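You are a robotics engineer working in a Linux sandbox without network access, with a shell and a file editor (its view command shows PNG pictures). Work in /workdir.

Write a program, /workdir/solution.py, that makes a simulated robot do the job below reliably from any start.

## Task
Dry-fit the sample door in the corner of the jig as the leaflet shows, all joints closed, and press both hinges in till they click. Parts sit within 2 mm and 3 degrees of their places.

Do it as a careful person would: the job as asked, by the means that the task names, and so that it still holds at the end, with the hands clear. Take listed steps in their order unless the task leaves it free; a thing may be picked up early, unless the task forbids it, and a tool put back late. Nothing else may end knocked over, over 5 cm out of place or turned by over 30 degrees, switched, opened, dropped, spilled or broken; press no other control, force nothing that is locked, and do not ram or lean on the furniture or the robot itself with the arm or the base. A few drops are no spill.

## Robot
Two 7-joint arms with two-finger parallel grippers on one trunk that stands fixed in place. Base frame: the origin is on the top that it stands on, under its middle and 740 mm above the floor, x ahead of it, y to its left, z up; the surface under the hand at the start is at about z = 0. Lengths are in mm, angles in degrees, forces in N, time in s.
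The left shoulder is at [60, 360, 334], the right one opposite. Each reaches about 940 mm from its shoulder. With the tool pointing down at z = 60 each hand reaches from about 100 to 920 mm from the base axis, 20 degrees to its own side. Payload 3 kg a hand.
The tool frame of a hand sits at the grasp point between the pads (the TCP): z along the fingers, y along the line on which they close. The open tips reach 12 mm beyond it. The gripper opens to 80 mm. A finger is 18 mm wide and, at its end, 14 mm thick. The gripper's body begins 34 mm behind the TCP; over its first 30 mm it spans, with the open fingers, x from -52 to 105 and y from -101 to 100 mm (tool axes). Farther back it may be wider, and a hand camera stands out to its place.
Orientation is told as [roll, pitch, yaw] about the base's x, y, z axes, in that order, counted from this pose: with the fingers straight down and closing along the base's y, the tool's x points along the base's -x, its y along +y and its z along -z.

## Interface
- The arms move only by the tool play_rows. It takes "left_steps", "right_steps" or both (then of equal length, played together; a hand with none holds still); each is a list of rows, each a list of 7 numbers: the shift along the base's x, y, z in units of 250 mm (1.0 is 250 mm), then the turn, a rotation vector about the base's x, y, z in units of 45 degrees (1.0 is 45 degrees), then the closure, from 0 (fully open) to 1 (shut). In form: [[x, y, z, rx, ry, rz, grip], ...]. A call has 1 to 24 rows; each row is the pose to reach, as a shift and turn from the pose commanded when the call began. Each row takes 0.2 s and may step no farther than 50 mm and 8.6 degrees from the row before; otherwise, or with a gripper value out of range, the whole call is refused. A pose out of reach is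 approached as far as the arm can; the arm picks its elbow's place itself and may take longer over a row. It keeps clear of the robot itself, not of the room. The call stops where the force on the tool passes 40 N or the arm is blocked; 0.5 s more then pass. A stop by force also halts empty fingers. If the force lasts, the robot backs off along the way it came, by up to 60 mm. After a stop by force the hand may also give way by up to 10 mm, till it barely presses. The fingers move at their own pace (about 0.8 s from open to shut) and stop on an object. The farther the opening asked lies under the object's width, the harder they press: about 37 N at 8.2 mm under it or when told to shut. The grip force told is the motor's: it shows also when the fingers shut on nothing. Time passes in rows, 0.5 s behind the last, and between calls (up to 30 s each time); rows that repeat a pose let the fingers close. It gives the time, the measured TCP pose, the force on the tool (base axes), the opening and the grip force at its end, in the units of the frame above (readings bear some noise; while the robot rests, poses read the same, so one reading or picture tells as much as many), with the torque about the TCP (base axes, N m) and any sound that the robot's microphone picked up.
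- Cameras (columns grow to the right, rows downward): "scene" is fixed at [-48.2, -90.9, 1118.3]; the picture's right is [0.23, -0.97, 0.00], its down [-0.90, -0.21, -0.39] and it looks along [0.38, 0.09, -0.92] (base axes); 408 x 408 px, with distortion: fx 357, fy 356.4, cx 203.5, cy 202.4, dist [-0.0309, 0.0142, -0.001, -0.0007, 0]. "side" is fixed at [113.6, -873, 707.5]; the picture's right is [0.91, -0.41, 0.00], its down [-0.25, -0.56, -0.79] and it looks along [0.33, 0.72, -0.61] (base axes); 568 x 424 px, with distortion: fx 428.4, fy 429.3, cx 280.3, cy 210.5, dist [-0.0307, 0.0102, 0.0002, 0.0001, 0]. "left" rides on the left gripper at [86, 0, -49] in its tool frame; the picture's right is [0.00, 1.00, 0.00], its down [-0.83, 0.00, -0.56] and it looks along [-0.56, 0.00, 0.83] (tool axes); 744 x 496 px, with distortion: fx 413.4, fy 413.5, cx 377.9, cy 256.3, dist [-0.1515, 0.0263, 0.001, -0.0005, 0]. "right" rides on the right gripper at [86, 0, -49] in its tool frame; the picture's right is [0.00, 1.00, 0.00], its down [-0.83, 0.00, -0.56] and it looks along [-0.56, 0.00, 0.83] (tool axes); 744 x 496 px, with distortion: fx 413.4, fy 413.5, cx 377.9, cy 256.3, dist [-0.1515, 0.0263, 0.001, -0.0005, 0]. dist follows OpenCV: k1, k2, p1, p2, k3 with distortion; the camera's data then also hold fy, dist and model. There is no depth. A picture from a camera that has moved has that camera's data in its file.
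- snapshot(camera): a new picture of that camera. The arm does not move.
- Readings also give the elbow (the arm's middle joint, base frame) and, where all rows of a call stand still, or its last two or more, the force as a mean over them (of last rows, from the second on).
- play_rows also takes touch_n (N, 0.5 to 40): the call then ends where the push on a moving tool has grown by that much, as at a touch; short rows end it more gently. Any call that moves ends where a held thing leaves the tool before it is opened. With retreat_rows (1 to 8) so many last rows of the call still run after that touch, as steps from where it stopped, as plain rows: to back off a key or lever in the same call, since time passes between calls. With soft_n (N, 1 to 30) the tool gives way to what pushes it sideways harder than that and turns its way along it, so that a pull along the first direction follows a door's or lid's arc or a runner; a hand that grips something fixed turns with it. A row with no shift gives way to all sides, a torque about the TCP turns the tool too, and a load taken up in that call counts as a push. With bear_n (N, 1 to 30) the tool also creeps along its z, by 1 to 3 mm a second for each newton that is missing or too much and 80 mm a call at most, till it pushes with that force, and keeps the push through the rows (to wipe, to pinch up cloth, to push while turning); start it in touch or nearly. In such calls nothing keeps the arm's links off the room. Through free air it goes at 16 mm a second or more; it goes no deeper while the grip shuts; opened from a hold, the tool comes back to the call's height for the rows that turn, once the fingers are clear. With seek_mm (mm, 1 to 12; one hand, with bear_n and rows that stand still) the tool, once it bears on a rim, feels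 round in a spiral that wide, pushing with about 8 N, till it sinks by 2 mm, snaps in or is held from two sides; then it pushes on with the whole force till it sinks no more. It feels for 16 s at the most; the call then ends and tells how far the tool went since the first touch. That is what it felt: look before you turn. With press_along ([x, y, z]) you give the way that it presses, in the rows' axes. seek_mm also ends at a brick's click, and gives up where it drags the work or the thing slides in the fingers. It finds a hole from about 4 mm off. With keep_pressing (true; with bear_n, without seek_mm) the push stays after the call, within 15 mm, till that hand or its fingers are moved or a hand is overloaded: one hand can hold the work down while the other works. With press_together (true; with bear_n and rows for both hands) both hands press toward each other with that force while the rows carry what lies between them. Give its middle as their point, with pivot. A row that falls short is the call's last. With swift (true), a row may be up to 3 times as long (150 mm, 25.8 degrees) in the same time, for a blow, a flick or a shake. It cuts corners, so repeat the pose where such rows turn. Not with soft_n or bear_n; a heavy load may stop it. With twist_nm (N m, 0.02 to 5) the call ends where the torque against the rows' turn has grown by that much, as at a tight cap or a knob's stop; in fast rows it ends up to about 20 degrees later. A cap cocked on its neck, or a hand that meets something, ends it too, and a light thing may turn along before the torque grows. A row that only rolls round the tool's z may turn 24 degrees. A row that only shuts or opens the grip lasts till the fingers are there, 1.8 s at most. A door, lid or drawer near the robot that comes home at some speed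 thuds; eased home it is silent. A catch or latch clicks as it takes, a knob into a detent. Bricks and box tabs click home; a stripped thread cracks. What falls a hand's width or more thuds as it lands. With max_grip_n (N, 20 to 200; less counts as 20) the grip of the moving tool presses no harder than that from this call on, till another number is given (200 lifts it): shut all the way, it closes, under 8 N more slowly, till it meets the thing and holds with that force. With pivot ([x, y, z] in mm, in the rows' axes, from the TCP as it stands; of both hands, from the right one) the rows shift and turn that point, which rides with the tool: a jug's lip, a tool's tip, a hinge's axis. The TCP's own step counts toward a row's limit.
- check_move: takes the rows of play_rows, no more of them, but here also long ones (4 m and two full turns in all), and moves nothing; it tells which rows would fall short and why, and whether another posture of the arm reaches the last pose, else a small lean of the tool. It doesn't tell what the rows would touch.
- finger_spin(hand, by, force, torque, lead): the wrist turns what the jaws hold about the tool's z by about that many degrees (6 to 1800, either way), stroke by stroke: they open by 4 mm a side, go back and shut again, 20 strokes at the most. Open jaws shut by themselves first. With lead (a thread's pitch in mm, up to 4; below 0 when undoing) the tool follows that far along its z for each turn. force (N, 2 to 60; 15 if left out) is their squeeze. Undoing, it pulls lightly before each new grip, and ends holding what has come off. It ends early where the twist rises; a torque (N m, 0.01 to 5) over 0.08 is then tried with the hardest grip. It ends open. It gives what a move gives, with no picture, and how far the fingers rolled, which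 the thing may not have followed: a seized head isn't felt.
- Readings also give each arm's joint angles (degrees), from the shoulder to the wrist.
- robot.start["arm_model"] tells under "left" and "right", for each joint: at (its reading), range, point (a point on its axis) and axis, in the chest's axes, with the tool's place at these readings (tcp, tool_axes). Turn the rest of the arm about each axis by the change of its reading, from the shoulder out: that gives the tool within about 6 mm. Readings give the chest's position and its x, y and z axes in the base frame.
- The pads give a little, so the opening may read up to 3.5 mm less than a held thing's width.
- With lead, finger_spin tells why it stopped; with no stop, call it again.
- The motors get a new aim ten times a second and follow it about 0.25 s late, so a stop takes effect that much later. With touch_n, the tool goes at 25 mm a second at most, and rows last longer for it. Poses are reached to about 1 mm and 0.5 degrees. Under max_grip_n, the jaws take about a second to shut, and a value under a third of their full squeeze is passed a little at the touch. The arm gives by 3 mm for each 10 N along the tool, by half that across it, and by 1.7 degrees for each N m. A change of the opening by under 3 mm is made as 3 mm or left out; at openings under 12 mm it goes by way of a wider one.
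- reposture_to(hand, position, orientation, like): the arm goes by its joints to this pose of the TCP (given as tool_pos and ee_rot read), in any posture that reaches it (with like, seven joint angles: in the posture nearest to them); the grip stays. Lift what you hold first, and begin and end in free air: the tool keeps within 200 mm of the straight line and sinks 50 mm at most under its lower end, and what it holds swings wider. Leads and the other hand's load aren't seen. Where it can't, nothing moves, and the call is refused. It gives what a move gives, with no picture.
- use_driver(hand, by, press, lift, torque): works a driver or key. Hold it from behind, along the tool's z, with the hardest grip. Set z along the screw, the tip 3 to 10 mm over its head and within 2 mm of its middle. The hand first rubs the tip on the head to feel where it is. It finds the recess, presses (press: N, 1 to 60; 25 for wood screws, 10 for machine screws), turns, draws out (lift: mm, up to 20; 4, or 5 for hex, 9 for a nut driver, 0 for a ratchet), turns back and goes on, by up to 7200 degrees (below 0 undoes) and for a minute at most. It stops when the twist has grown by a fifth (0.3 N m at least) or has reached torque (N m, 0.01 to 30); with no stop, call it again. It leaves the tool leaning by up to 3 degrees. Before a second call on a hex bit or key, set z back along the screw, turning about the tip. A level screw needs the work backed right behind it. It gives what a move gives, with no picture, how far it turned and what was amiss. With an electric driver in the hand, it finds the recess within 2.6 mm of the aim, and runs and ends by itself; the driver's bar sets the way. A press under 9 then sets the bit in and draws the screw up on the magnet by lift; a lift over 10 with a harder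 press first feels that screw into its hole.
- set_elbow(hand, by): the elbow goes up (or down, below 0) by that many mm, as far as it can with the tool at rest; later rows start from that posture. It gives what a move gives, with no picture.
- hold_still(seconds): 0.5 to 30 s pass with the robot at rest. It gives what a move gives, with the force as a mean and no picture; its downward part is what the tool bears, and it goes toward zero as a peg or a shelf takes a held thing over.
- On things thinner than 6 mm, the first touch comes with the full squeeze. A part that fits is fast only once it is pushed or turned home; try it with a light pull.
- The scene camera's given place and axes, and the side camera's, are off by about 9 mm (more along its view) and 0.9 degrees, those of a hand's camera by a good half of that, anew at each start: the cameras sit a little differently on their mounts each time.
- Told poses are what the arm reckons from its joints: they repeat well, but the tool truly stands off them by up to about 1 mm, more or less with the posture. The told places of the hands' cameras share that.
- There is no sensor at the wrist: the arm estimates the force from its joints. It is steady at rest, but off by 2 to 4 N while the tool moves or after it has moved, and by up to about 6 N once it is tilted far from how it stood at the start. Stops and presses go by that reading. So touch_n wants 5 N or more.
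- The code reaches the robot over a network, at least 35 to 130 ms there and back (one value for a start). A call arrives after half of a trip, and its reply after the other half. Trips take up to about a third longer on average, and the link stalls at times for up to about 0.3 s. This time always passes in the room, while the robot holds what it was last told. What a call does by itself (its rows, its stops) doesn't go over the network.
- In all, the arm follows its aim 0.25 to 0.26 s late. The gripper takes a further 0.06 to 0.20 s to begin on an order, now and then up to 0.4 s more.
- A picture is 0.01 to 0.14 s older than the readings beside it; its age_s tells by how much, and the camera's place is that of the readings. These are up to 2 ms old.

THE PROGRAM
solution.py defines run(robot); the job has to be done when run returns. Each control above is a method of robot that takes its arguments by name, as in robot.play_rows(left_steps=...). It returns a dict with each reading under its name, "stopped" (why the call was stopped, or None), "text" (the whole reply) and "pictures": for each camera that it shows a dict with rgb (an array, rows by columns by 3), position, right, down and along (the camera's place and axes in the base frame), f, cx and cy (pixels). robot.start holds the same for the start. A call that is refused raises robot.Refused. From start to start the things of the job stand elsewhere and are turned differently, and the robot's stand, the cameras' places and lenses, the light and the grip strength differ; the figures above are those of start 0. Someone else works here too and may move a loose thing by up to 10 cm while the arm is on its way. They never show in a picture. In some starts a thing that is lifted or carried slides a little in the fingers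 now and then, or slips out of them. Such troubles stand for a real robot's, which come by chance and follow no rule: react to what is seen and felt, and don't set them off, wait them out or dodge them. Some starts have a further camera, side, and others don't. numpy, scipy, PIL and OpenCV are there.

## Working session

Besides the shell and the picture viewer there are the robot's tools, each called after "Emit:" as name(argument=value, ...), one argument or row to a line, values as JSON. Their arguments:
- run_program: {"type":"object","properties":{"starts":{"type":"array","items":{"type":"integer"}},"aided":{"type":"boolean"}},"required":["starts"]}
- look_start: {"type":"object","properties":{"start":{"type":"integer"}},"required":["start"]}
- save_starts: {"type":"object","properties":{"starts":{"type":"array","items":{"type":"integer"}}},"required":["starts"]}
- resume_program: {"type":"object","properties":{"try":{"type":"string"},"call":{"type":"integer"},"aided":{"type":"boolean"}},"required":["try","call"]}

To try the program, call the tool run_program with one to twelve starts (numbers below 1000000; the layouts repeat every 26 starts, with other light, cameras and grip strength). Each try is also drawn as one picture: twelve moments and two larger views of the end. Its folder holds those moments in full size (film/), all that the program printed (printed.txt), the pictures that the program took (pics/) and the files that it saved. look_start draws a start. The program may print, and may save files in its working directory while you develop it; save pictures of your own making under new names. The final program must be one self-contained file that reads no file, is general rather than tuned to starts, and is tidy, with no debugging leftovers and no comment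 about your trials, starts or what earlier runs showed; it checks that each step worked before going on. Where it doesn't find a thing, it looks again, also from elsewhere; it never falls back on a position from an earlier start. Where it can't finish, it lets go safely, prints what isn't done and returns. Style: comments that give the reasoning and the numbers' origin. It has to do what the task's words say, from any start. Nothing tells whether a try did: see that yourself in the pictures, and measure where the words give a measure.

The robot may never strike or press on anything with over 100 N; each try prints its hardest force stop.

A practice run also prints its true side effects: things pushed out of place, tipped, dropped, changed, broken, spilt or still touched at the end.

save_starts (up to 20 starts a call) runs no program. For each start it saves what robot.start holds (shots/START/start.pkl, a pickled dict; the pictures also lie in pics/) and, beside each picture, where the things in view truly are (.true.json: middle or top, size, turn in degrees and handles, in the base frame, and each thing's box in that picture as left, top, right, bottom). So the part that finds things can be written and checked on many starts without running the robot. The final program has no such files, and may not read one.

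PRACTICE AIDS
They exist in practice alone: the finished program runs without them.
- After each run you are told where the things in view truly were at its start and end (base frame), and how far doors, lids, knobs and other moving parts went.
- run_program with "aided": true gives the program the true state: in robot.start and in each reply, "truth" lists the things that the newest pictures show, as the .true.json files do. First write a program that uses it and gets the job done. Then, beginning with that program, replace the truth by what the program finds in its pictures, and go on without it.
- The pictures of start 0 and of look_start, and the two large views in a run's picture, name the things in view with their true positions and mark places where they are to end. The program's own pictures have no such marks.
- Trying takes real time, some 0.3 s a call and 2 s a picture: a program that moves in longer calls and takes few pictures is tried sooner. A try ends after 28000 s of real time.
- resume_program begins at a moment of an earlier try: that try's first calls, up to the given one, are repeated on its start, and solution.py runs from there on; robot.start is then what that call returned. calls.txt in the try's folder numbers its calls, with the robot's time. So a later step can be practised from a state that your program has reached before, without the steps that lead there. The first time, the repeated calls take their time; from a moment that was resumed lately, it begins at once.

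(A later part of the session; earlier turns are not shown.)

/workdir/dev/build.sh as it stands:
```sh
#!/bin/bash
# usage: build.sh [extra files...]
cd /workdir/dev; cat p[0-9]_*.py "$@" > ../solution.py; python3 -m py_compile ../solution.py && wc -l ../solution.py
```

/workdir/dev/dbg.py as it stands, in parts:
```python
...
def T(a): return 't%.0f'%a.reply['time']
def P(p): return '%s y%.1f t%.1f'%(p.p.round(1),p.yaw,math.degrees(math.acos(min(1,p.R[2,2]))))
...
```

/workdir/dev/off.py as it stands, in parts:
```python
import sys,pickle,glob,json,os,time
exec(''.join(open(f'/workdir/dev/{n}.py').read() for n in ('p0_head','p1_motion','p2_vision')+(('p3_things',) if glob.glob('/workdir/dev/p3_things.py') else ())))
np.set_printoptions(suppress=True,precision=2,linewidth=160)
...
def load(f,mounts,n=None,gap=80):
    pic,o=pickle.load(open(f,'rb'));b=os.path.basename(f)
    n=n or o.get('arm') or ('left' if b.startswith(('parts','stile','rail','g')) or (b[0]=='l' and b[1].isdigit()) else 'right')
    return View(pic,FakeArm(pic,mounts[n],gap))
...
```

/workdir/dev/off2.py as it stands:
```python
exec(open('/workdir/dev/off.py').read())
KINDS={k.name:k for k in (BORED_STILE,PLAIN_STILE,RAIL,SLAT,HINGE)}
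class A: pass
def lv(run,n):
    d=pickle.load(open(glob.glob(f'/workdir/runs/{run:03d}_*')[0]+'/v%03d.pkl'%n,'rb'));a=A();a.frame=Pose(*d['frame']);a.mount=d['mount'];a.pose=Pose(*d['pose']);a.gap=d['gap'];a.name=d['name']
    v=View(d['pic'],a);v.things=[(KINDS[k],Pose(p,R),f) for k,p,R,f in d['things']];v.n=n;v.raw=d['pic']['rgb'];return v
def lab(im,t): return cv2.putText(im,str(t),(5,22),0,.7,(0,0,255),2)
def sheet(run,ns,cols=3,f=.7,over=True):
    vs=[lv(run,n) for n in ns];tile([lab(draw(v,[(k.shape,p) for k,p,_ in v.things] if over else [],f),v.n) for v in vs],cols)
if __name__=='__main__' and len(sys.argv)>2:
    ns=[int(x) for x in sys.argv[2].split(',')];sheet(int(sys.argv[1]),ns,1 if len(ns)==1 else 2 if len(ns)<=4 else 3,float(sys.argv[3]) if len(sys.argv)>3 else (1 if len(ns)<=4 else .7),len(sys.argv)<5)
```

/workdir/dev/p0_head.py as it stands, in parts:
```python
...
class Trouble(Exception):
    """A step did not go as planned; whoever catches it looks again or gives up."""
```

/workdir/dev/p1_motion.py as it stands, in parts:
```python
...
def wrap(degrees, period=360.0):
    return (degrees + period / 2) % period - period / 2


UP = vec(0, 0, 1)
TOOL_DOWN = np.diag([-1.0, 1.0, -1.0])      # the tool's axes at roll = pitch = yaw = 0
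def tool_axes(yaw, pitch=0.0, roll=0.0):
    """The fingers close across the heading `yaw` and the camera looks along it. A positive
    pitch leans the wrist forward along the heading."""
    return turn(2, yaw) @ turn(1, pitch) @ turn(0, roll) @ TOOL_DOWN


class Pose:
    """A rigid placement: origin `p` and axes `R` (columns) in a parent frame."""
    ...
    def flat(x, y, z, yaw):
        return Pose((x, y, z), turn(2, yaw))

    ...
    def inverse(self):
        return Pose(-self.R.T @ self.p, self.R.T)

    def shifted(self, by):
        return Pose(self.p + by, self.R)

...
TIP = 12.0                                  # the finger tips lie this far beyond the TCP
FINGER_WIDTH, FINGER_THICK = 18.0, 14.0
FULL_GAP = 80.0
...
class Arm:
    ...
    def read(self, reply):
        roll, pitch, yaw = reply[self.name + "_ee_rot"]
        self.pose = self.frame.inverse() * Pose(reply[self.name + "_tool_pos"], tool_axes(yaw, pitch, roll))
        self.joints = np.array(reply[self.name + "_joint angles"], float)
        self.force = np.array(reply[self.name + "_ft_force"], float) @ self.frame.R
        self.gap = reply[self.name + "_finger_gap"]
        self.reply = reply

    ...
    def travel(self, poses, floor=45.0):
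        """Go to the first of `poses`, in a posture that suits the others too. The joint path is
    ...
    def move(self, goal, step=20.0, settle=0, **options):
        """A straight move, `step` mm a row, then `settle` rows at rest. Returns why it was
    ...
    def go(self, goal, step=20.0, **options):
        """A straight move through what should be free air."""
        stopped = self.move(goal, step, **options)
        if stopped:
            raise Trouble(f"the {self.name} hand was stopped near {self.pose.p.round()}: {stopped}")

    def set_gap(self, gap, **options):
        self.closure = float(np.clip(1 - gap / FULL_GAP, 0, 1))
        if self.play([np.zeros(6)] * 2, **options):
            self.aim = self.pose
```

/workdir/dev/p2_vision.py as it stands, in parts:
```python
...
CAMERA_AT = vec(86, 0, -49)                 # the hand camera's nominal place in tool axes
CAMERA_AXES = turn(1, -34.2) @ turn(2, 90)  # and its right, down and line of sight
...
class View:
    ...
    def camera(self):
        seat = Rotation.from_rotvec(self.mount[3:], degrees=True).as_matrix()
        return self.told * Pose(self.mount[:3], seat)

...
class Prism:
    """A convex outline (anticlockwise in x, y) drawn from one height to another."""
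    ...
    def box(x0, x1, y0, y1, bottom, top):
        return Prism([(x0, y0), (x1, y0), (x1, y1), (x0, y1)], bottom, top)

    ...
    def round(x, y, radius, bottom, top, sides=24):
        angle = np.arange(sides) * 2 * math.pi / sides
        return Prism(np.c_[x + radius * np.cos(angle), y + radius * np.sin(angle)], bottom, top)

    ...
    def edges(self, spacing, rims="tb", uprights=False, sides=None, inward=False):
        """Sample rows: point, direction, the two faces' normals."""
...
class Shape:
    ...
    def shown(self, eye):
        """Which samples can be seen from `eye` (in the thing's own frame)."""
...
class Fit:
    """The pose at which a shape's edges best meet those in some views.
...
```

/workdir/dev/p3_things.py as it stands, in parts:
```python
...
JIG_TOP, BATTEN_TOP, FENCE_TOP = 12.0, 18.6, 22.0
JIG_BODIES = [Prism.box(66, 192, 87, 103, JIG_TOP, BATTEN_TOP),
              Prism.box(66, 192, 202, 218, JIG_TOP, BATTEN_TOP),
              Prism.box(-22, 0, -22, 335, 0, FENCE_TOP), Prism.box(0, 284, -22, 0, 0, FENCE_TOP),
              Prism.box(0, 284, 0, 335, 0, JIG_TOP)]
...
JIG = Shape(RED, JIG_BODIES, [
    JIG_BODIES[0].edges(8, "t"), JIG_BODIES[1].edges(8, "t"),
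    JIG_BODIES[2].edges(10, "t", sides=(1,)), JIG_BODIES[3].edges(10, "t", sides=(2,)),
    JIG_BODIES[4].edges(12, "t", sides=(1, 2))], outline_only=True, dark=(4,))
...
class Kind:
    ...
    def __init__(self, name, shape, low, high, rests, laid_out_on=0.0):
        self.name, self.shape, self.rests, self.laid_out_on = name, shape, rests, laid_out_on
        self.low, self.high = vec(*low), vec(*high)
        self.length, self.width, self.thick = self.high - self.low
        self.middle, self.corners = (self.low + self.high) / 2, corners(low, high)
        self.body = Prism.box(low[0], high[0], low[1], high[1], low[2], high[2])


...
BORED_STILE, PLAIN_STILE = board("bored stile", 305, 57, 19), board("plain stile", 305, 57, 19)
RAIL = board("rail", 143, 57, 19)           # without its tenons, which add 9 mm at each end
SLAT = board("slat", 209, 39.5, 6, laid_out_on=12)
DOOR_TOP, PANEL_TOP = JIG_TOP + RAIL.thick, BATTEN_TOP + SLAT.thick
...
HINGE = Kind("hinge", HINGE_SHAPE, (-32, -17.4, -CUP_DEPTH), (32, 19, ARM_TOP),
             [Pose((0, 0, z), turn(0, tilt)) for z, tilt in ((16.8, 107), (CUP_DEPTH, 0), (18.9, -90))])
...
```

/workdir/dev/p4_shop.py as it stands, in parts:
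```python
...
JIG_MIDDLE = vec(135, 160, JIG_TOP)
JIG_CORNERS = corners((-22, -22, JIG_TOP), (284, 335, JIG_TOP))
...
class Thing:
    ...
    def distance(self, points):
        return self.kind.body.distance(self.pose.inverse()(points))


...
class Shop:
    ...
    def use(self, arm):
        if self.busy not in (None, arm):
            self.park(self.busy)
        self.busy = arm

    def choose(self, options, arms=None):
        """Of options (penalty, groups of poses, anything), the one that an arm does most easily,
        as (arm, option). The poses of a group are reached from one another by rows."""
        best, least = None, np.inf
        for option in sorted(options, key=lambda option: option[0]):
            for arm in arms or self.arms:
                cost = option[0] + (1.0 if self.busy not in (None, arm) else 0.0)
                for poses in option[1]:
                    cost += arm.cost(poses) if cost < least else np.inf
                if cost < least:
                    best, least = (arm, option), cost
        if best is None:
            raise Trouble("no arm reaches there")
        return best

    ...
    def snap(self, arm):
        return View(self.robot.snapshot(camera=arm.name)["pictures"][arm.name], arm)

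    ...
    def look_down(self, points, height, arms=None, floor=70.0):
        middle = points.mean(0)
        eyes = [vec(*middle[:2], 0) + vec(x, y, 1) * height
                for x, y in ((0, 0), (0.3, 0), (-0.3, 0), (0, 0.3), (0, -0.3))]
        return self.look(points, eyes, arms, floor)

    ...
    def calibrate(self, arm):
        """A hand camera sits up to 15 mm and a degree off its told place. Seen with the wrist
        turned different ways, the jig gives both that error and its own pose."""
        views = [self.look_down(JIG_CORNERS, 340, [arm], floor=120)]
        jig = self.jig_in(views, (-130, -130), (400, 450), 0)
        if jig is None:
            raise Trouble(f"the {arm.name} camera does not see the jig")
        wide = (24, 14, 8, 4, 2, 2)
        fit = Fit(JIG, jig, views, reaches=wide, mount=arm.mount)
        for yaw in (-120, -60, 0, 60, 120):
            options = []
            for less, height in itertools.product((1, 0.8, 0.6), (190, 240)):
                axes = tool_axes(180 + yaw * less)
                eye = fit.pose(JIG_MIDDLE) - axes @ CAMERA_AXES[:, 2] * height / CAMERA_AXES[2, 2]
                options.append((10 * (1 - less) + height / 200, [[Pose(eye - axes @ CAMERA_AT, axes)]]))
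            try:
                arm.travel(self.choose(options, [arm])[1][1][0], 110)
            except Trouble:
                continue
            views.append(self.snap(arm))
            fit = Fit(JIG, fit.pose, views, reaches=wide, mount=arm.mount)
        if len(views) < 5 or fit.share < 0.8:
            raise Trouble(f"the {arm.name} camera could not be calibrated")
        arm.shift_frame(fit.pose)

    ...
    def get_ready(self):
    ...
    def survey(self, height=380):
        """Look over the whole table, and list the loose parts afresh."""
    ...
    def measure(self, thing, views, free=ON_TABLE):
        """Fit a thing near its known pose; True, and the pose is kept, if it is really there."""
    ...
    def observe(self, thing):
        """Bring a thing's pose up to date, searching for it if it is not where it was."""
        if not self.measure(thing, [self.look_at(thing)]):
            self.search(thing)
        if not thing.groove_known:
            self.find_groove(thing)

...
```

View /tmp/l.png

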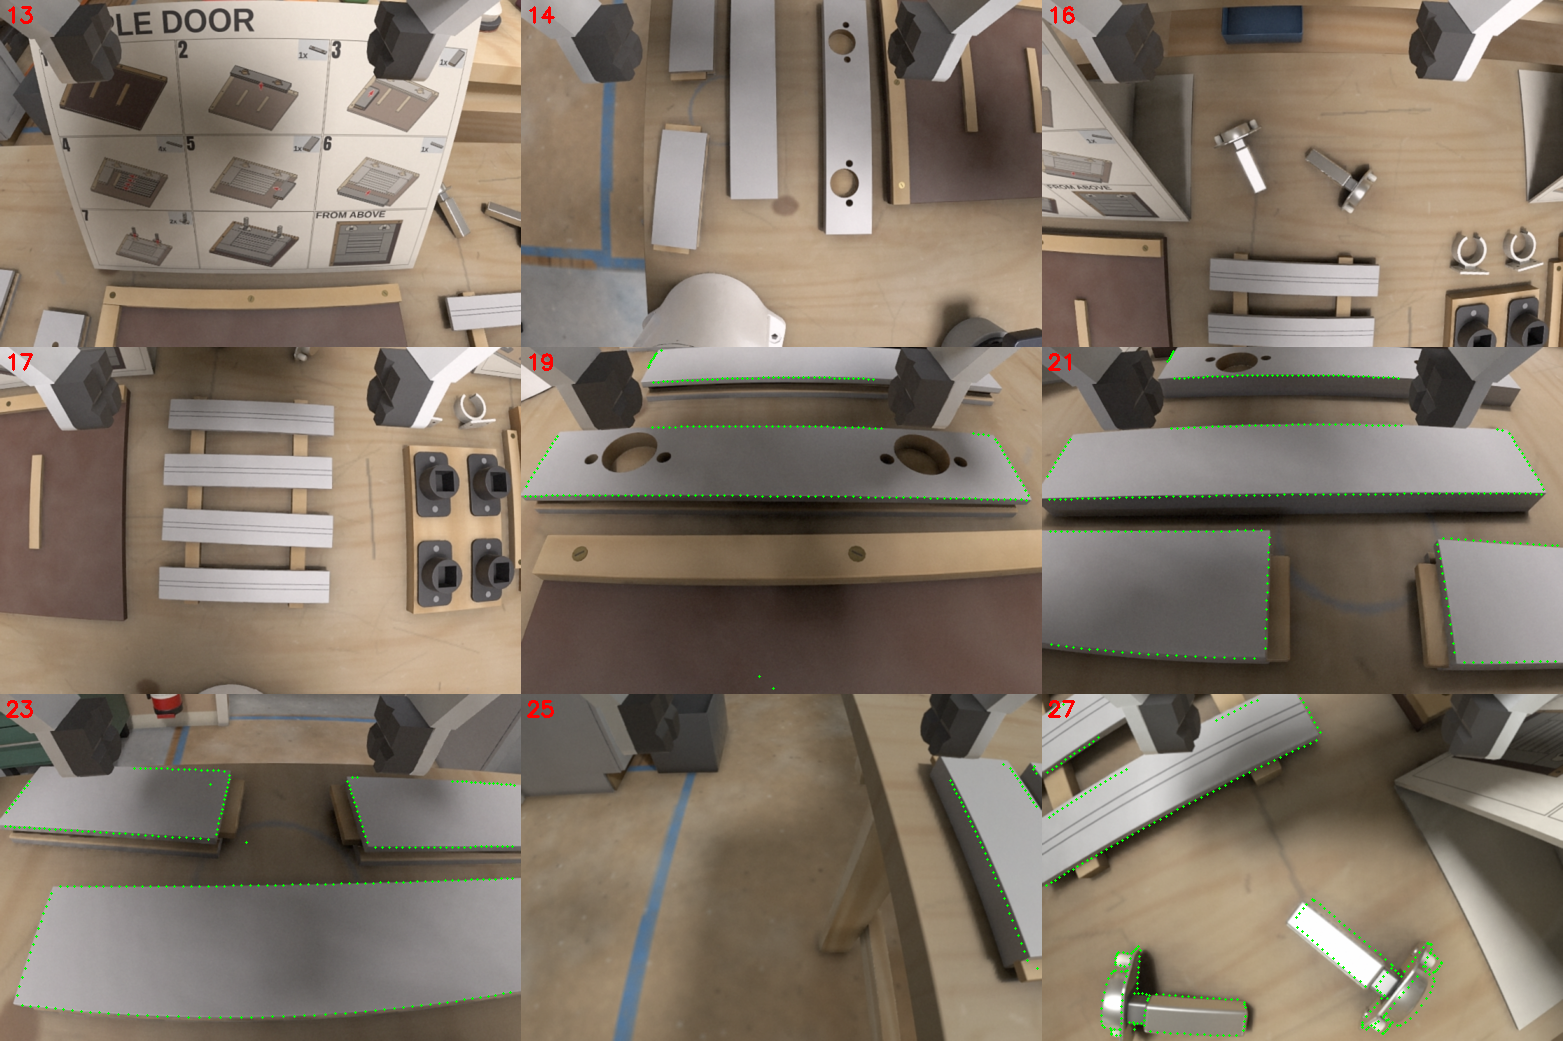

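```bash
cd /workdir; cat > /tmp/c.py <<'E'
exec(open('dev/off2.py').read())
for n in range(1,28):
    v=lv(8,n);d=pickle.load(open('runs/008_start0/v%03d.pkl'%n,'rb'))
    tool=v.told*Pose(CAMERA_AT,CAMERA_AXES).inverse();e=v.arm.pose.inverse()*tool
    if n<=12: v.told=lv(8,14 if n<=6 else 16).arm.frame.inverse()*v.arm.frame*v.told;v.mount=lv(8,14 if n<=6 else 16).mount
    f=Fit(JIG,Pose.flat(0,0,0,0),[v],(9,9,9,2,2,2),reaches=(12,8,4,2,2))
    rv=Rotation.from_matrix(f.pose.R).as_rotvec(degrees=True)
    print(n,v.arm.name,e.p,Rotation.from_matrix(e.R).as_rotvec(degrees=True),'age',d['pic'].get('age_s'),'| jig',f.pose(JIG_MIDDLE)-JIG_MIDDLE,rv,round(f.share,2),int(f.shown.sum()),'cam',v.camera.p.round(),Rotation.from_matrix(tool.R@TOOL_DOWN).as_euler('xyz',degrees=True).round())
E
python3 /tmp/c.py
```

```text
Traceback (most recent call last):
  File "/tmp/c.py", line 8, in <module>
    print(n,v.arm.name,e.p,Rotation.from_matrix(e.R).as_rotvec(degrees=True),'age',d['pic'].get('age_s'),'| jig',f.pose(JIG_MIDDLE)-JIG_MIDDLE,rv,round(f.share,2),int(f.shown.sum()),'cam',v.camera.p.round(),Rotation.from_matrix(tool.R@TOOL_DOWN).as_euler('xyz',degrees=True).round())
                                                                                                                        ^^^^^^^^^^
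NameError: name 'JIG_MIDDLE' is not defined. Did you mean: 'ARM_MIDDLE'?
```

```bash
cd /workdir; sed -i "s/^exec(''.join(open.*/exec(''.join(open(n).read() for n in sorted(glob.glob('\/workdir\/dev\/p[0-9]_*.py'))))/" dev/off.py; python3 /tmp/c.py
```

```text
1 left [ 0.03 -0.1   0.45] [ 0.09  0.01 -0.13] age 0.038 | jig [ 7.37 -0.35  3.45] [ 0.11 -0.47 -0.13] 0.29 84 cam [ 32. 158. 329.] [ 0. 16.  0.]
2 left [-0.22 -0.22  0.21] [-0.05  0.07 -0.06] age 0.044 | jig [ 3.12 -0.94  1.92] [ 0.32 -0.71 -1.17] 0.51 92 cam [ 79.  47. 195.] [ 0.  0. 60.]
3 left [ 0.05 -0.04  0.31] [-0.07  0.04  0.03] age 0.03 | jig [ 2.68 -5.84 -0.68] [-0.15 -0.38 -1.01] 0.37 82 cam [196.  58. 195.] [ -0.   0. 120.]
4 left [-0.11 -0.09  0.2 ] [-0.04 -0.03 -0.04] age 0.039 | jig [ 3.22 -5.36 -1.08] [-0.07  0.14 -1.16] 0.18 60 cam [252. 162. 194.] [   0.   -0. -180.]
5 left [-0.09  0.19  0.48] [-0.02 -0.08 -0.06] age 0.042 | jig [ 3.18 -0.84  2.26] [-0.52  0.51 -1.09] 0.46 70 cam [191. 262. 195.] [   0.    0. -120.]
6 left [-0.04  0.39  0.41] [ 0.06 -0.09 -0.12] age 0.039 | jig [ 1.04  0.58 -6.91] [-0.31 -0.49 -0.57] 0.37 73 cam [ 73. 259. 194.] [  0.   0. -60.]
7 right [ 0.44 -0.11 -0.66] [-0.03 -0.04 -0.13] age 0.017 | jig [ 0.17 -0.08 -0.67] [ 0.4  -0.01  0.07] 1.0 58 cam [ 18. 165. 328.] [   0.   32. -180.]
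8 right [-0.13 -0.64 -0.17] [-0.09  0.05 -0.24] age 0.023 | jig [ 0.27  0.07 -0.24] [0.03 0.02 0.01] 1.0 96 cam [ 86.  53. 195.] [-0. -0. 60.]
9 right [-0.05  0.02 -0.64] [-0.02  0.04 -0.11] age 0.032 | jig [-0.02 -0.04  0.  ] [-0.01  0.03  0.  ] 0.99 75 cam [197.  60. 195.] [ -0.  -0. 120.]
10 right [ 0.3  -0.04 -0.86] [-0.04  0.03 -0.  ] age 0.025 | jig [-0.25  0.03 -0.04] [ 0.04 -0.11 -0.08] 1.0 57 cam [252. 164. 196.] [   0.    0. -180.]
11 right [-0.11  0.16 -0.81] [-0.05 -0.04  0.03] age 0.021 | jig [-0.19 -0.05  0.09] [-0.07 -0.23 -0.01] 1.0 70 cam [191. 263. 196.] [   0.    0. -120.]
12 right [ 0.1   0.3  -0.53] [ 0.03 -0.05 -0.03] age 0.02 | jig [ 0.05  0.01 -0.1 ] [-0.04 -0.04 -0.05] 1.0 73 cam [ 73. 260. 195.] [  0.  -0. -60.]
13 right [ 0.15 -0.03 -0.95] [-0.05 -0.07 -0.16] age 0.025 | jig [-0.39 -0.42 -0.48] [-0.1  -0.07  0.14] 0.2 4 cam [ 48. 158. 374.] [   0.   -0. -180.]
14 right [ 0.58  0.01 -0.41] [-0.01 -0.   -0.14] age 0.028 | jig [1.82 0.47 1.29] [0.14 0.07 0.06] 1.0 46 cam [ 253. -167.  368.] [  0.  32. 180.]
15 right [ 0.54  0.07 -0.52] [-0.07 -0.03 -0.14] age 0.023 | jig [1.73 0.15 0.22] [ 0.59 -0.14 -0.1 ] 1.0 48 cam [ 135. -168.  370.] [  -0.   16. -180.]
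16 right [ 0.41  0.01 -0.43] [ 0.   -0.01 -0.08] age 0.021 | jig [-1.87 -0.21 -0.2 ] [ 0.05  0.01 -0.02] 1.0 25 cam [-96. 502. 368.] [ -0.  32. 180.]
17 right [ 0.51  0.18 -0.45] [ 0.04 -0.02 -0.08] age 0.017 | jig [-1.27  0.38 -0.69] [ 0.06 -0.03 -0.05] 1.0 40 cam [165. 503. 368.] [   0.   32. -180.]
18 right [ 0.19  0.41 -0.58] [ 0.07 -0.08 -0.03] age 0.035 | jig [0. 0. 0.] [0. 0. 0.] 0.0 0 cam [165. -83. 250.] [  0.  16. -90.]
19 right [ 0.02  0.26 -0.66] [-0.02 -0.07 -0.1 ] age 0.028 | jig [0.26 0.1  0.46] [-0.04 -0.08  0.04] 0.1 2 cam [168.  47. 138.] [  0.   0. -90.]
20 right [-0.14  0.36 -0.51] [ 0.07 -0.14 -0.09] age 0.036 | jig [0. 0. 0.] [0. 0. 0.] 0.0 1 cam [ 120. -126.  254.] [  0.   0. -90.]
21 right [ 0.03  0.1  -0.65] [-0.03  0.03 -0.02] age 0.023 | jig [0. 0. 0.] [0. 0. 0.] 0.0 0 cam [ 126. -315.  137.] [ 0.  0. 90.]
22 right [ 0.07 -0.09 -0.5 ] [ 0.1  -0.03 -0.13] age 0.039 | jig [0. 0. 0.] [0. 0. 0.] 0.0 0 cam [ 188. -275.  250.] [-0. 16. 90.]
23 right [ 0.13  0.37 -0.8 ] [ 0.04 -0.1  -0.07] age 0.026 | jig [0. 0. 0.] [0. 0. 0.] 0.0 1 cam [ 175. -154.  137.] [ -0.  -0. -90.]
24 right [ 0.41  0.04 -1.02] [0.1  0.11 0.12] age 0.022 | jig [0. 0. 0.] [0. 0. 0.] 0.0 0 cam [  41. -266.  249.] [ -0.  32. 120.]
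25 left [ 0.15 -0.13  0.11] [-0.1  -0.06 -0.17] age 0.021 | jig [0. 0. 0.] [0. 0. 0.] 0.0 0 cam [ 138. -411.  135.] [  -0.   -0. -180.]
26 left [-1.21  0.64  1.3 ] [ 0.1  -0.16 -0.14] age 0.042 | jig [0. 0. 0.] [0. 0. 0.] 0.0 0 cam [-37. 557. 180.] [ -0.  32. -60.]
27 left [-0.16  0.17 -0.  ] [ 0.09 -0.05 -0.02] age 0.017 | jig [0. 0. 0.] [0. 0. 0.] 0.0 0 cam [-62. 446. 180.] [  0.  32. -30.]
```

```bash
cd /workdir; python3 - <<'E'
p='dev/p4_shop.py';s=open(p).read()
def rep(a,b):
    global s
    assert s.count(a)==1,(a,s.count(a));s=s.replace(a,b)
rep('''        turned different ways, the jig gives both that error and its own pose."""''','''        turned different ways, the jig gives both that error and its own pose; two views side by
        side tell the jig's turn from the camera's."""''')
rep("for yaw in (-120, -60, 0, 60, 120):","for yaw, aside in ((-120, 0), (-65, 0), (0, 140), (0, -140), (65, 0), (120, 0)):")
rep("eye = fit.pose(JIG_MIDDLE) - axes","eye = fit.pose(JIG_MIDDLE + (0, aside * less, 0)) - axes")
rep("if len(views) < 5 or","if len(views) < 6 or")
rep('''                cost = option[0] + (1.0 if self.busy not in (None, arm) else 0.0)
                for poses in option[1]:
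''','''                cost = option[0] + (0.7 if self.busy not in (None, arm) else 0.0)
                for poses in option[1]:
                    # A stretched arm gives way more, and reaches across the other one's place.
                    cost += max(0, np.linalg.norm((arm.frame(poses[0].p) - arm.shoulder)[:2]) - 520) / 70
''')
open(p,'w').write(s)
E
cat > dev/p5_job.py <<'E'

# ---------------------------------------------------------------------------------------------
# The job
# ---------------------------------------------------------------------------------------------

HOVER = 75.0                # above a grip: the camera then sees a board's sides and one end
TOUCH = 9.0                 # N; safely over the 2 to 6 N by which the force reading drifts
ATTEMPTS = 14               # looks and actions allowed for one part


class Step:
    """One part of the leaflet's sequence. `place` is its pose in the finished door. It is laid
    down at the offset `way[0]` from there and slid along the further offsets. An offset below zero
    lies beyond a stop: the arm gives 1.5 mm for 10 N, so the joint is closed with about 10 N."""

    def __init__(self, kind, x, y, yaw, way):
        self.kind, self.way = kind, np.array(way, float)
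        self.place = Pose.flat(x, y, PANEL_TOP if kind is SLAT else DOOR_TOP, yaw)

    def at(self, offset):
        return self.place.shifted((*offset, 0))

    def error(self, pose):
        """Offset (x, y, z) of a pose from the place, its turn and its tilt in degrees."""
        yaw = wrap(pose.yaw - self.place.yaw, 180 if self.kind is SLAT else 360)
        return pose.p - self.place.p, yaw, math.degrees(math.acos(min(1, pose.R[2, 2])))


# The door is 257 by 305 mm. The grooves are a millimetre deeper than the slats need, so the
# slats and the second rail are set by measure and not against a stop.
STEPS = ([Step(BORED_STILE, 28.5, 152.5, 90, [(4.5, 14), (1, 4), (-1.5, -1.5)]),
          Step(RAIL, 128.5, 28.5, 180, [(23, 12), (14, -0.3), (-1.5, -1.2)])]
         + [Step(SLAT, 68 + 40 * k, 152.2, 90, [(17.5, 24), (17.5, 0)]) for k in range(4)]
         + [Step(RAIL, 128.5, 276.5, 0, [(23, 25), (13, 17), (0.4, 17), (0.4, 0), (-1.2, 0)]),
            Step(PLAIN_STILE, 228.5, 152.5, -90, [(29, 12), (16, -0.3), (-2, -1.2)])])


def above(pose, height=HOVER):
    return pose.shifted(UP * height)


def pinch(x, depth, yaw, pitch):
    """A grip across a board, in the board's frame, with the tips `depth` under its top face."""
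    lowest = TIP * math.cos(math.radians(pitch)) + FINGER_WIDTH / 2 * abs(math.sin(math.radians(pitch)))
    return Pose((x, 0, lowest - depth), tool_axes(yaw, pitch))


class Joiner(Shop):
    """Puts the door together. Each part is looked at, the action that its state calls for is
    done, and it is looked at again, until it lies in its place."""

    def __init__(self, robot):
        super().__init__(robot)
        self.whim = np.random.default_rng(0)
        self.setbacks = 0                   # on the present part; each makes grips vary more

    # -- gripping -----------------------------------------------------------------------------

    def finger_room(self, thing, tool, width):
        """How far each finger may open beyond `width` and still be as far off the neighbours."""
        others = [other for other in self.loose + self.fitted if other is not thing]
        for spare in (4, 3, 2.2, 1.6):
            points = tool([(x, side * (width / 2 + y), TIP) for side in (1, -1) for x in (-9, 0, 9)
                           for y in np.linspace(2, FINGER_THICK + 2 * spare, 4)])
            if all(body.distance(points).min() > 0 for body in others + JIG_BODIES):
                return spare
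        return 1.5

    def grip_option(self, thing, grip, width, penalty, *later):
        """An option for `choose`: gripping a thing, and then bringing it to the poses `later`."""
        tool = thing.pose * grip
        spare = self.finger_room(thing, tool, width)
        penalty += (4 - spare) ** 2 + self.whim.uniform(0, 2 * self.setbacks)
        return penalty, [[above(pose), pose] for pose in (tool, *(pose * grip for pose in later))], grip, width + 2 * spare

    def close_on(self, arm, tool, width, opening):
        """Come down to a grip with the jaws at `opening`, shut them and check the width held."""
        arm.closure = 1 - opening / FULL_GAP
        arm.go(above(tool, 22), settle=1)
        if arm.move(tool, 10, touch_n=TOUCH):
            raise Trouble("the fingers met something on their way down")
        arm.set_gap(0)
        if not width - 5 < arm.gap < width + 2:
            raise Trouble("the grip missed")

    def let_go(self, arm, spare=2.2):
        arm.load = np.zeros((0, 3))
        arm.set_gap(min(FULL_GAP, arm.gap + 1 + 2 * spare))
        arm.go(above(arm.aim, 12), 12)
        arm.go(above(arm.aim, HOVER - 12), 35)

    def pick(self, thing, options, width):
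        """Pick a thing up by the best of some grips, after a last look from just above it.
        Returns the arm and the grip."""
        arm, (_, (poses, *_), grip, opening) = self.choose(options)
        self.use(arm)
        arm.travel(poses)
        arm.set_gap(FULL_GAP)
        if not self.measure(thing, [self.snap(arm)]):
            raise Trouble(f"the {thing.kind.name} is not where it was")
        self.close_on(arm, thing.pose * grip, width, opening)
        arm.load = grip.inverse()(thing.kind.outline)
        self.held = thing, grip
        arm.go(above(arm.aim, 55), 12)
        return arm, grip

    def set_down(self, arm, tool, press=0.5):
        """Lower what is held till it lies; `tool` is where the hand should then be."""
        arm.go(above(tool, 12), 12)
        arm.move(above(tool, -press), 4, touch_n=TOUCH)

    def recover(self, arm):
        """After a setback: put down what is still held, right where it is, and rise clear."""
        if len(arm.load):
            thing, grip = self.held
            thing.pose = arm.pose * grip.inverse()
            if arm.gap > 5:
                drop = arm.pose(arm.load)[:, 2].min()
                arm.move(above(arm.aim, -drop), 10, touch_n=TOUCH)
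                thing.pose = arm.pose * grip.inverse()
            arm.load = np.zeros((0, 3))
        if arm.closure > 0.99 and arm.gap > 2:
            arm.set_gap(min(FULL_GAP, arm.gap + 6))
        arm.move(above(arm.aim, max(5, 110 - arm.aim.p[2])), 20)

    # -- boards -------------------------------------------------------------------------------

    def lay(self, thing, step):
        """Carry a board to the jig. The frame's parts are held by their top 8 mm, so that the
        fingers clear fence and battens. A slat goes on into the rail's groove before it is let
        go, since the last one would tip off the battens' ends."""
        kind, start = thing.kind, step.at(step.way[0])
        options = []
        for x, yaw, pitch in itertools.product((0, -15, 15, -30, 30, -45, 45), (0, 180), (0, 12, -10, 24)):
            penalty = abs(pitch) / 5 + (x / 25) ** 2
            if kind is SLAT:
                # Held 30 mm off its middle, the slat's near end is in the camera's picture.
                penalty = abs(pitch) / 5 + abs(x * (1 if yaw else -1) - 30) / 15 + 20 * (abs(x) > 30)
            for flip in (0, 180) if kind is SLAT else (0,):
                options.append(self.grip_option(thing, pinch(x, 9 if kind is SLAT else 8, yaw, pitch), kind.width,
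                                                penalty, start * Pose.flat(0, 0, 0, flip)))
        arm, grip, (over, _) = self.pick(thing, options, kind.width)
        arm.travel([above(over, 40 - HOVER), above(over, -HOVER)])
        grip = self.check_grip(arm, thing, grip)
        put = min((start * Pose.flat(0, 0, 0, flip) * grip for flip in (0, 180)),
                  key=lambda pose: np.abs(pose.R - arm.aim.R).sum())
        self.set_down(arm, put)
        if kind is SLAT:
            arm.move(arm.aim.shifted((*(step.way[1] - step.way[0]), 0)), 3, touch_n=TOUCH)
        thing.pose = arm.pose * grip.inverse()
        thing.pose = Pose.flat(*thing.pose.p[:2], start.p[2], thing.pose.yaw)
        self.let_go(arm)

    def check_grip(self, arm, thing, grip):
        """The grip as it now is: a thing may slide and swivel between the pads."""
        if not thing.kind.width - 6 < arm.gap and thing.kind is not HINGE:
            raise Trouble(f"the {thing.kind.name} slipped out")
        fit = Fit(thing.kind.shape, arm.pose * grip.inverse(), [self.snap(arm)], (5, 0.5, 5, 0.5, 3, 0.5),
                  reaches=(24, 14, 8, 4, 3), axes=arm.pose.R)
        print("   inhand", P(fit.pose.inverse() * arm.pose), "was", P(grip))
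        return grip

    def slide(self, thing, step, trim):
        """Slide a part of the frame home, held by its top 4.6 mm: the fingers pass over the slats."""
        offset = step.error(thing.pose)[0][:2]
        options = [self.grip_option(thing, pinch(x, 4.6, yaw, pitch), thing.kind.width,
                                    abs(pitch) / 3 + (x / 15) ** 2, step.place)
                   for x, yaw, pitch in itertools.product((0, -20, 20), (0, 180), (0, 12))]
        arm, (_, (poses, _), grip, opening) = self.choose(options)
        self.use(arm)
        arm.travel(poses)
        self.close_on(arm, thing.pose * grip, thing.kind.width, opening)
        for stop in step.way[1:-1]:
            if (offset > stop + 1).any():
                offset = np.minimum(offset, stop)
                arm.move(step.at(offset + trim) * grip, 4, touch_n=25)
        arm.move(step.at(step.way[-1] + trim) * grip, 3, settle=2, touch_n=25)
        thing.pose = step.at(np.maximum(0, (arm.pose * grip.inverse()).p - step.place.p)[:2])
        self.let_go(arm)

    def push(self, thing, step, axis, trim):
        """Push a slat toward the back fence (axis 0) or the side fence (axis 1) with the fingers'
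        edges. Along its side they are spread, which squares it."""
        offset, yaw, _ = step.error(thing.pose)
        back = np.eye(3)[axis]
        half = (SLAT.width, SLAT.length)[axis] / 2 + FINGER_WIDTH / 2
        end = step.place.p + back * (half + trim[axis]) + (1 - back) * (offset[0] * axis, 0, 0)
        end[2] = BATTEN_TOP - 1.5 + TIP
        run = back * (offset[axis] + 6 + 0.8 * abs(yaw))
        options = []
        for heading in (180 + 90 * axis, 90 * axis):
            tool = Pose(end, tool_axes(heading))
            options.append((float(heading < 180), [[above(tool.shifted(run)), tool.shifted(run), tool]]))
        arm, (_, ((over, start, tool),)) = self.choose(options)
        self.use(arm)
        arm.travel([over, start, tool])
        arm.closure = 1 - (50, 0)[axis] / FULL_GAP
        arm.go(above(start, 22), settle=2)
        if arm.move(start, 10, touch_n=TOUCH):
            raise Trouble("the fingers met something on their way down")
        arm.move(tool, 3, settle=1, touch_n=15)
        offset[axis] = max(0, (arm.pose.p - end) @ back)
        thing.pose = step.at(offset[:2])
        arm.go(arm.aim.shifted(back * 4))
        arm.go(above(arm.aim), 35)

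    def fit_board(self, thing, step):
        trim, aimed = np.zeros(2), np.zeros(2, bool)
        for attempt in range(ATTEMPTS):
            try:
                self.observe(thing)
                offset, yaw, tilt = step.error(thing.pose)
                print(T(self.busy), step.kind.name, "offset", offset.round(2).tolist(), "yaw %.2f tilt %.1f" % (yaw, tilt), trim)
                off = np.abs(offset[:2]) > 0.7
                if not off.any() and abs(yaw) < 0.7 and abs(offset[2]) < 1.5:
                    return
                # What is left after a slide or push is the arm's own error; the next one allows for it.
                trim -= np.where(aimed & (np.abs(offset[:2]) < 2.5), offset[:2], 0) * 0.7
                aimed[:] = False
                if not ((offset[:2] > -3).all() and (offset[:2] < step.way[0] + 12).all()
                        and abs(offset[2]) < 2.5 and abs(yaw) < 8):
                    self.lay(thing, step)
                elif step.kind is SLAT:
                    axis = int(offset[1] > (3 if off[0] else 0.7))
                    self.push(thing, step, axis, trim)
                    aimed[axis] = True
                else:
                    self.slide(thing, step, trim)
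                    aimed[:] = True
            except Trouble:
                self.setbacks += 1
                self.recover(self.busy)
        raise Trouble(f"the {step.kind.name} could not be fitted")

    def next_loose(self, kind):
        for height in (380, 300, None):
            things = [thing for thing in self.loose if thing.kind is kind]
            if things:
                self.setbacks = 0
                return min(things, key=lambda thing: thing.pose.p[0])
            if height:
                self.survey(height)
        raise Trouble(f"no {kind.name} is to be seen")

    def build(self):
        self.get_ready()
        for step in STEPS:
            thing = self.next_loose(step.kind)
            self.fit_board(thing, step)
            self.loose.remove(thing)
            self.fitted.append(thing)
E
python3 - <<'E'
p='/workdir/dev/p5_job.py';s=open(p).read()
s=s.replace('''        Returns the arm and the grip."""
        arm, (_, (poses, *_), grip, opening) = self.choose(options)''','''        Returns the arm, the grip and the option's later poses."""
        arm, (_, (poses, *later), grip, opening) = self.choose(options)''').replace("        return arm, grip\n","        return arm, grip, later[0]\n")
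open(p,'w').write(s)
p='/workdir/dev/p3_things.py';s=open(p).read()
s=s.replace('''        self.body = Prism.box(low[0]''','''        self.outline = np.vstack([self.middle + (self.corners - self.middle) * (share, 1, 1) for share in (1, 0.5)])
        self.body = Prism.box(low[0]''')
open(p,'w').write(s)
E
cat > /tmp/main.py <<'E'

def run(robot):
    j=Joiner(robot)
    try: j.build()
    except Trouble as e: print('END',e)
    j.look_down(JIG_CORNERS,340)
E
dev/build.sh dbg.py /tmp/main.py
```

```text
1361 ../solution.py
```

Emit:
run_program(
  starts=[0],
)

```text
start 0: the program ran to its end; ended at 468 s after 347 calls; force stops 0; side effects: none; picture: runs/009_start0/film.png
truly, at the start (base frame, mm): bored stile middle [335.0, 184.0, 10.0], turned -1.0 degrees; door rail middle [240.0, 395.0, 10.0], turned -6.0 degrees; door rail middle [460.0, 382.0, 10.0], turned 0.0 degrees; plain stile middle [380.0, 303.0, 10.0], turned 0.0 degrees; beaded slat middle [265.0, -380.0, 15.0], turned -92.0 degrees; beaded slat middle [335.0, -385.0, 15.0], turned -93.0 degrees; beaded slat middle [405.0, -386.0, 15.0], turned -92.0 degrees; beaded slat middle [475.0, -391.0, 15.0], turned -93.0 degrees; cup hinge middle [623.0, -334.0, 9.0], turned -67.0 degrees; cup hinge middle [601.0, -446.0, 9.0], turned 142.0 degrees; leaflet middle [642.0, -49.0, 133.0], turned -90.0 degrees; slat rest middle [370.0, -384.0, 6.0], turned -93.0 degrees; toe kick clip middle [495.0, -621.0, 14.0], turned -96.0 degrees; leg mount middle [387.0, -622.0, 28.0], turned 0.0 degrees; toe kick clip middle [496.0, -702.0, 14.0], turned -82.0 degrees; leg mount middle [387.0, -702.0, 28.0], turned 0.0 degrees
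truly, at the end (base frame, mm): bored stile middle [473.0, -43.0, 22.0], turned -90.0 degrees; door rail middle [240.0, 395.0, 10.0], turned -6.0 degrees; door rail middle [372.0, 81.0, 22.0], turned 0.0 degrees; plain stile middle [380.0, 303.0, 10.0], turned 0.0 degrees; beaded slat middle [265.0, -380.0, 15.0], turned -92.0 degrees; beaded slat middle [335.0, -385.0, 15.0], turned -93.0 degrees; beaded slat middle [405.0, -386.0, 15.0], turned -92.0 degrees; beaded slat middle [424.0, -44.0, 26.0], turned 90.0 degrees; cup hinge middle [623.0, -334.0, 9.0], turned -67.0 degrees; cup hinge middle [601.0, -446.0, 9.0], turned 142.0 degrees; leaflet middle [642.0, -49.0, 133.0], turned -90.0 degrees; slat rest middle [370.0, -384.0, 6.0], turned -93.0 degrees
truly, parts that move: palm sander switch turns from 0 (shut) to 50 (open) degrees: -0 at the start, -0 to -0 on the way, -0 at the end; moisture meter power button slides from 0 (shut) to 3 (open) mm: -0 at the start, -0 to -0 on the way, -0 at the end
8.0, 634.0]
right_tool_pos: [394.9, -42.6, 29.1]
right_ee_rot: [-0.2, 0.2, 0.0]
right_ft_force: [-2.6, -0.4, 0.9]
right_
  fit anchor [52] [-0.3  0.3  0. ] y0.0 t0.0 moved [-0.3  0.3  0. ] s0.98 w0.94 k0.48 
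  fit measure [52] [ 77.3 151.6  24.6] y90.2 t0.0 moved [ 0.5 -0.1  0. ] s1.00 w1.00 k0.48 
t442 slat offset [9.35, -0.58, 0.0] yaw 0.19 tilt 0.0 [0. 0.]
  move r t447 aim [112.3 152.2  51.1] d [-0.2 -0.1 -0.1] F [0.3 1.5 0.8] gap 50.2 J [47, 20, -2, 144, 3, 16, 42]  
  move r t449 aim [112.3 152.2  29.1] d [ 0.2  0.1 -0. ] F [-0.7  0.4  2.2] gap 50.2 J [47, 23, -2, 144, 3, 13, 42]  
  move r t450 aim [105.7 152.3  29.1] d [0. 0. 0.] F [ 0.6 -0.3  1.4] gap 50.2 J [46, 24, -2, 143, 3, 14, 41] stopped in row 6 (right hand): the force on the tool changed by as much as was asked; the commanded pose now lies on the row's line, as far along as the tool got 
   TEXT time: 450.5
left_tool_pos: [330.1, 599.8, 399.8]
left_ee_rot: [-0.1, 0.2, 40.0]
left_ft_force: [-0.3, 0.4, -1.0]
left_moment: [-0.13, -0.1, -0.04]
left_finger_gap: 61.1
left_gripper_force: 0.1
left_joint angles: [-23.7, -37.1, -14.7, 142.3, -9.0, 74.2, 7.0]
left_elbow: [-65.1, 328.0, 634.0]
right_tool_pos: [394.8, -42.9, 29.1]
right_ee_rot: [-0.1, 0.1, -0.2]
right_ft_force: [-0.6, 0.3, 1.4]
right_
  fit anchor [53] [-0.5  0.1  0. ] y-0.0 t0.0 moved [-0.5  0.1  0. ] s0.98 w0.94 k0.44 
  fit measure [53] [ 77.3 151.8  24.6] y90.2 t0.0 moved [0.4 0.1 0. ] s1.00 w1.00 k0.44 
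t456 slat offset [9.32, -0.44, 0.0] yaw 0.16 tilt 0.0 [0. 0.]
  move r t460 aim [112.2 152.2  51.1] d [-0.2  0.2  0.2] F [0.8 1.2 1.9] gap 50.2 J [46, 20, -2, 144, 1, 16, 43]  
  move r t462 aim [112.2 152.2  29.1] d [-0.1  0.1  0.3] F [-0.1  0.2  2.8] gap 50.2 J [46, 23, -1, 143, 2, 13, 43]  
  move r t464 aim [105.7 151.6  29.3] d [0. 0. 0.] F [1.9 0.6 2.7] gap 50.2 J [45, 24, -1, 142, 2, 14, 42] stopped in row 6 (right hand): the force on the tool changed by as much as was asked; the commanded pose now lies on the row's line, as far along as the tool got 
   TEXT time: 463.6
left_tool_pos: [330.0, 599.8, 399.8]
left_ee_rot: [-0.1, 0.2, 40.0]
left_ft_force: [-0.3, 0.2, -0.9]
left_moment: [-0.1, -0.08, -0.02]
left_finger_gap: 61.1
left_gripper_force: 0.1
left_joint angles: [-23.7, -37.1, -14.7, 142.3, -9.1, 74.2, 7.0]
left_elbow: [-65.1, 328.0, 634.0]
right_tool_pos: [394.8, -42.2, 29.3]
right_ee_rot: [-0.2, 0.0, 0.0]
right_ft_force: [-1.9, -0.6, 2.7]
right_
  TROUBLE the slat could not be fitted
END the slat could not be fitted
```

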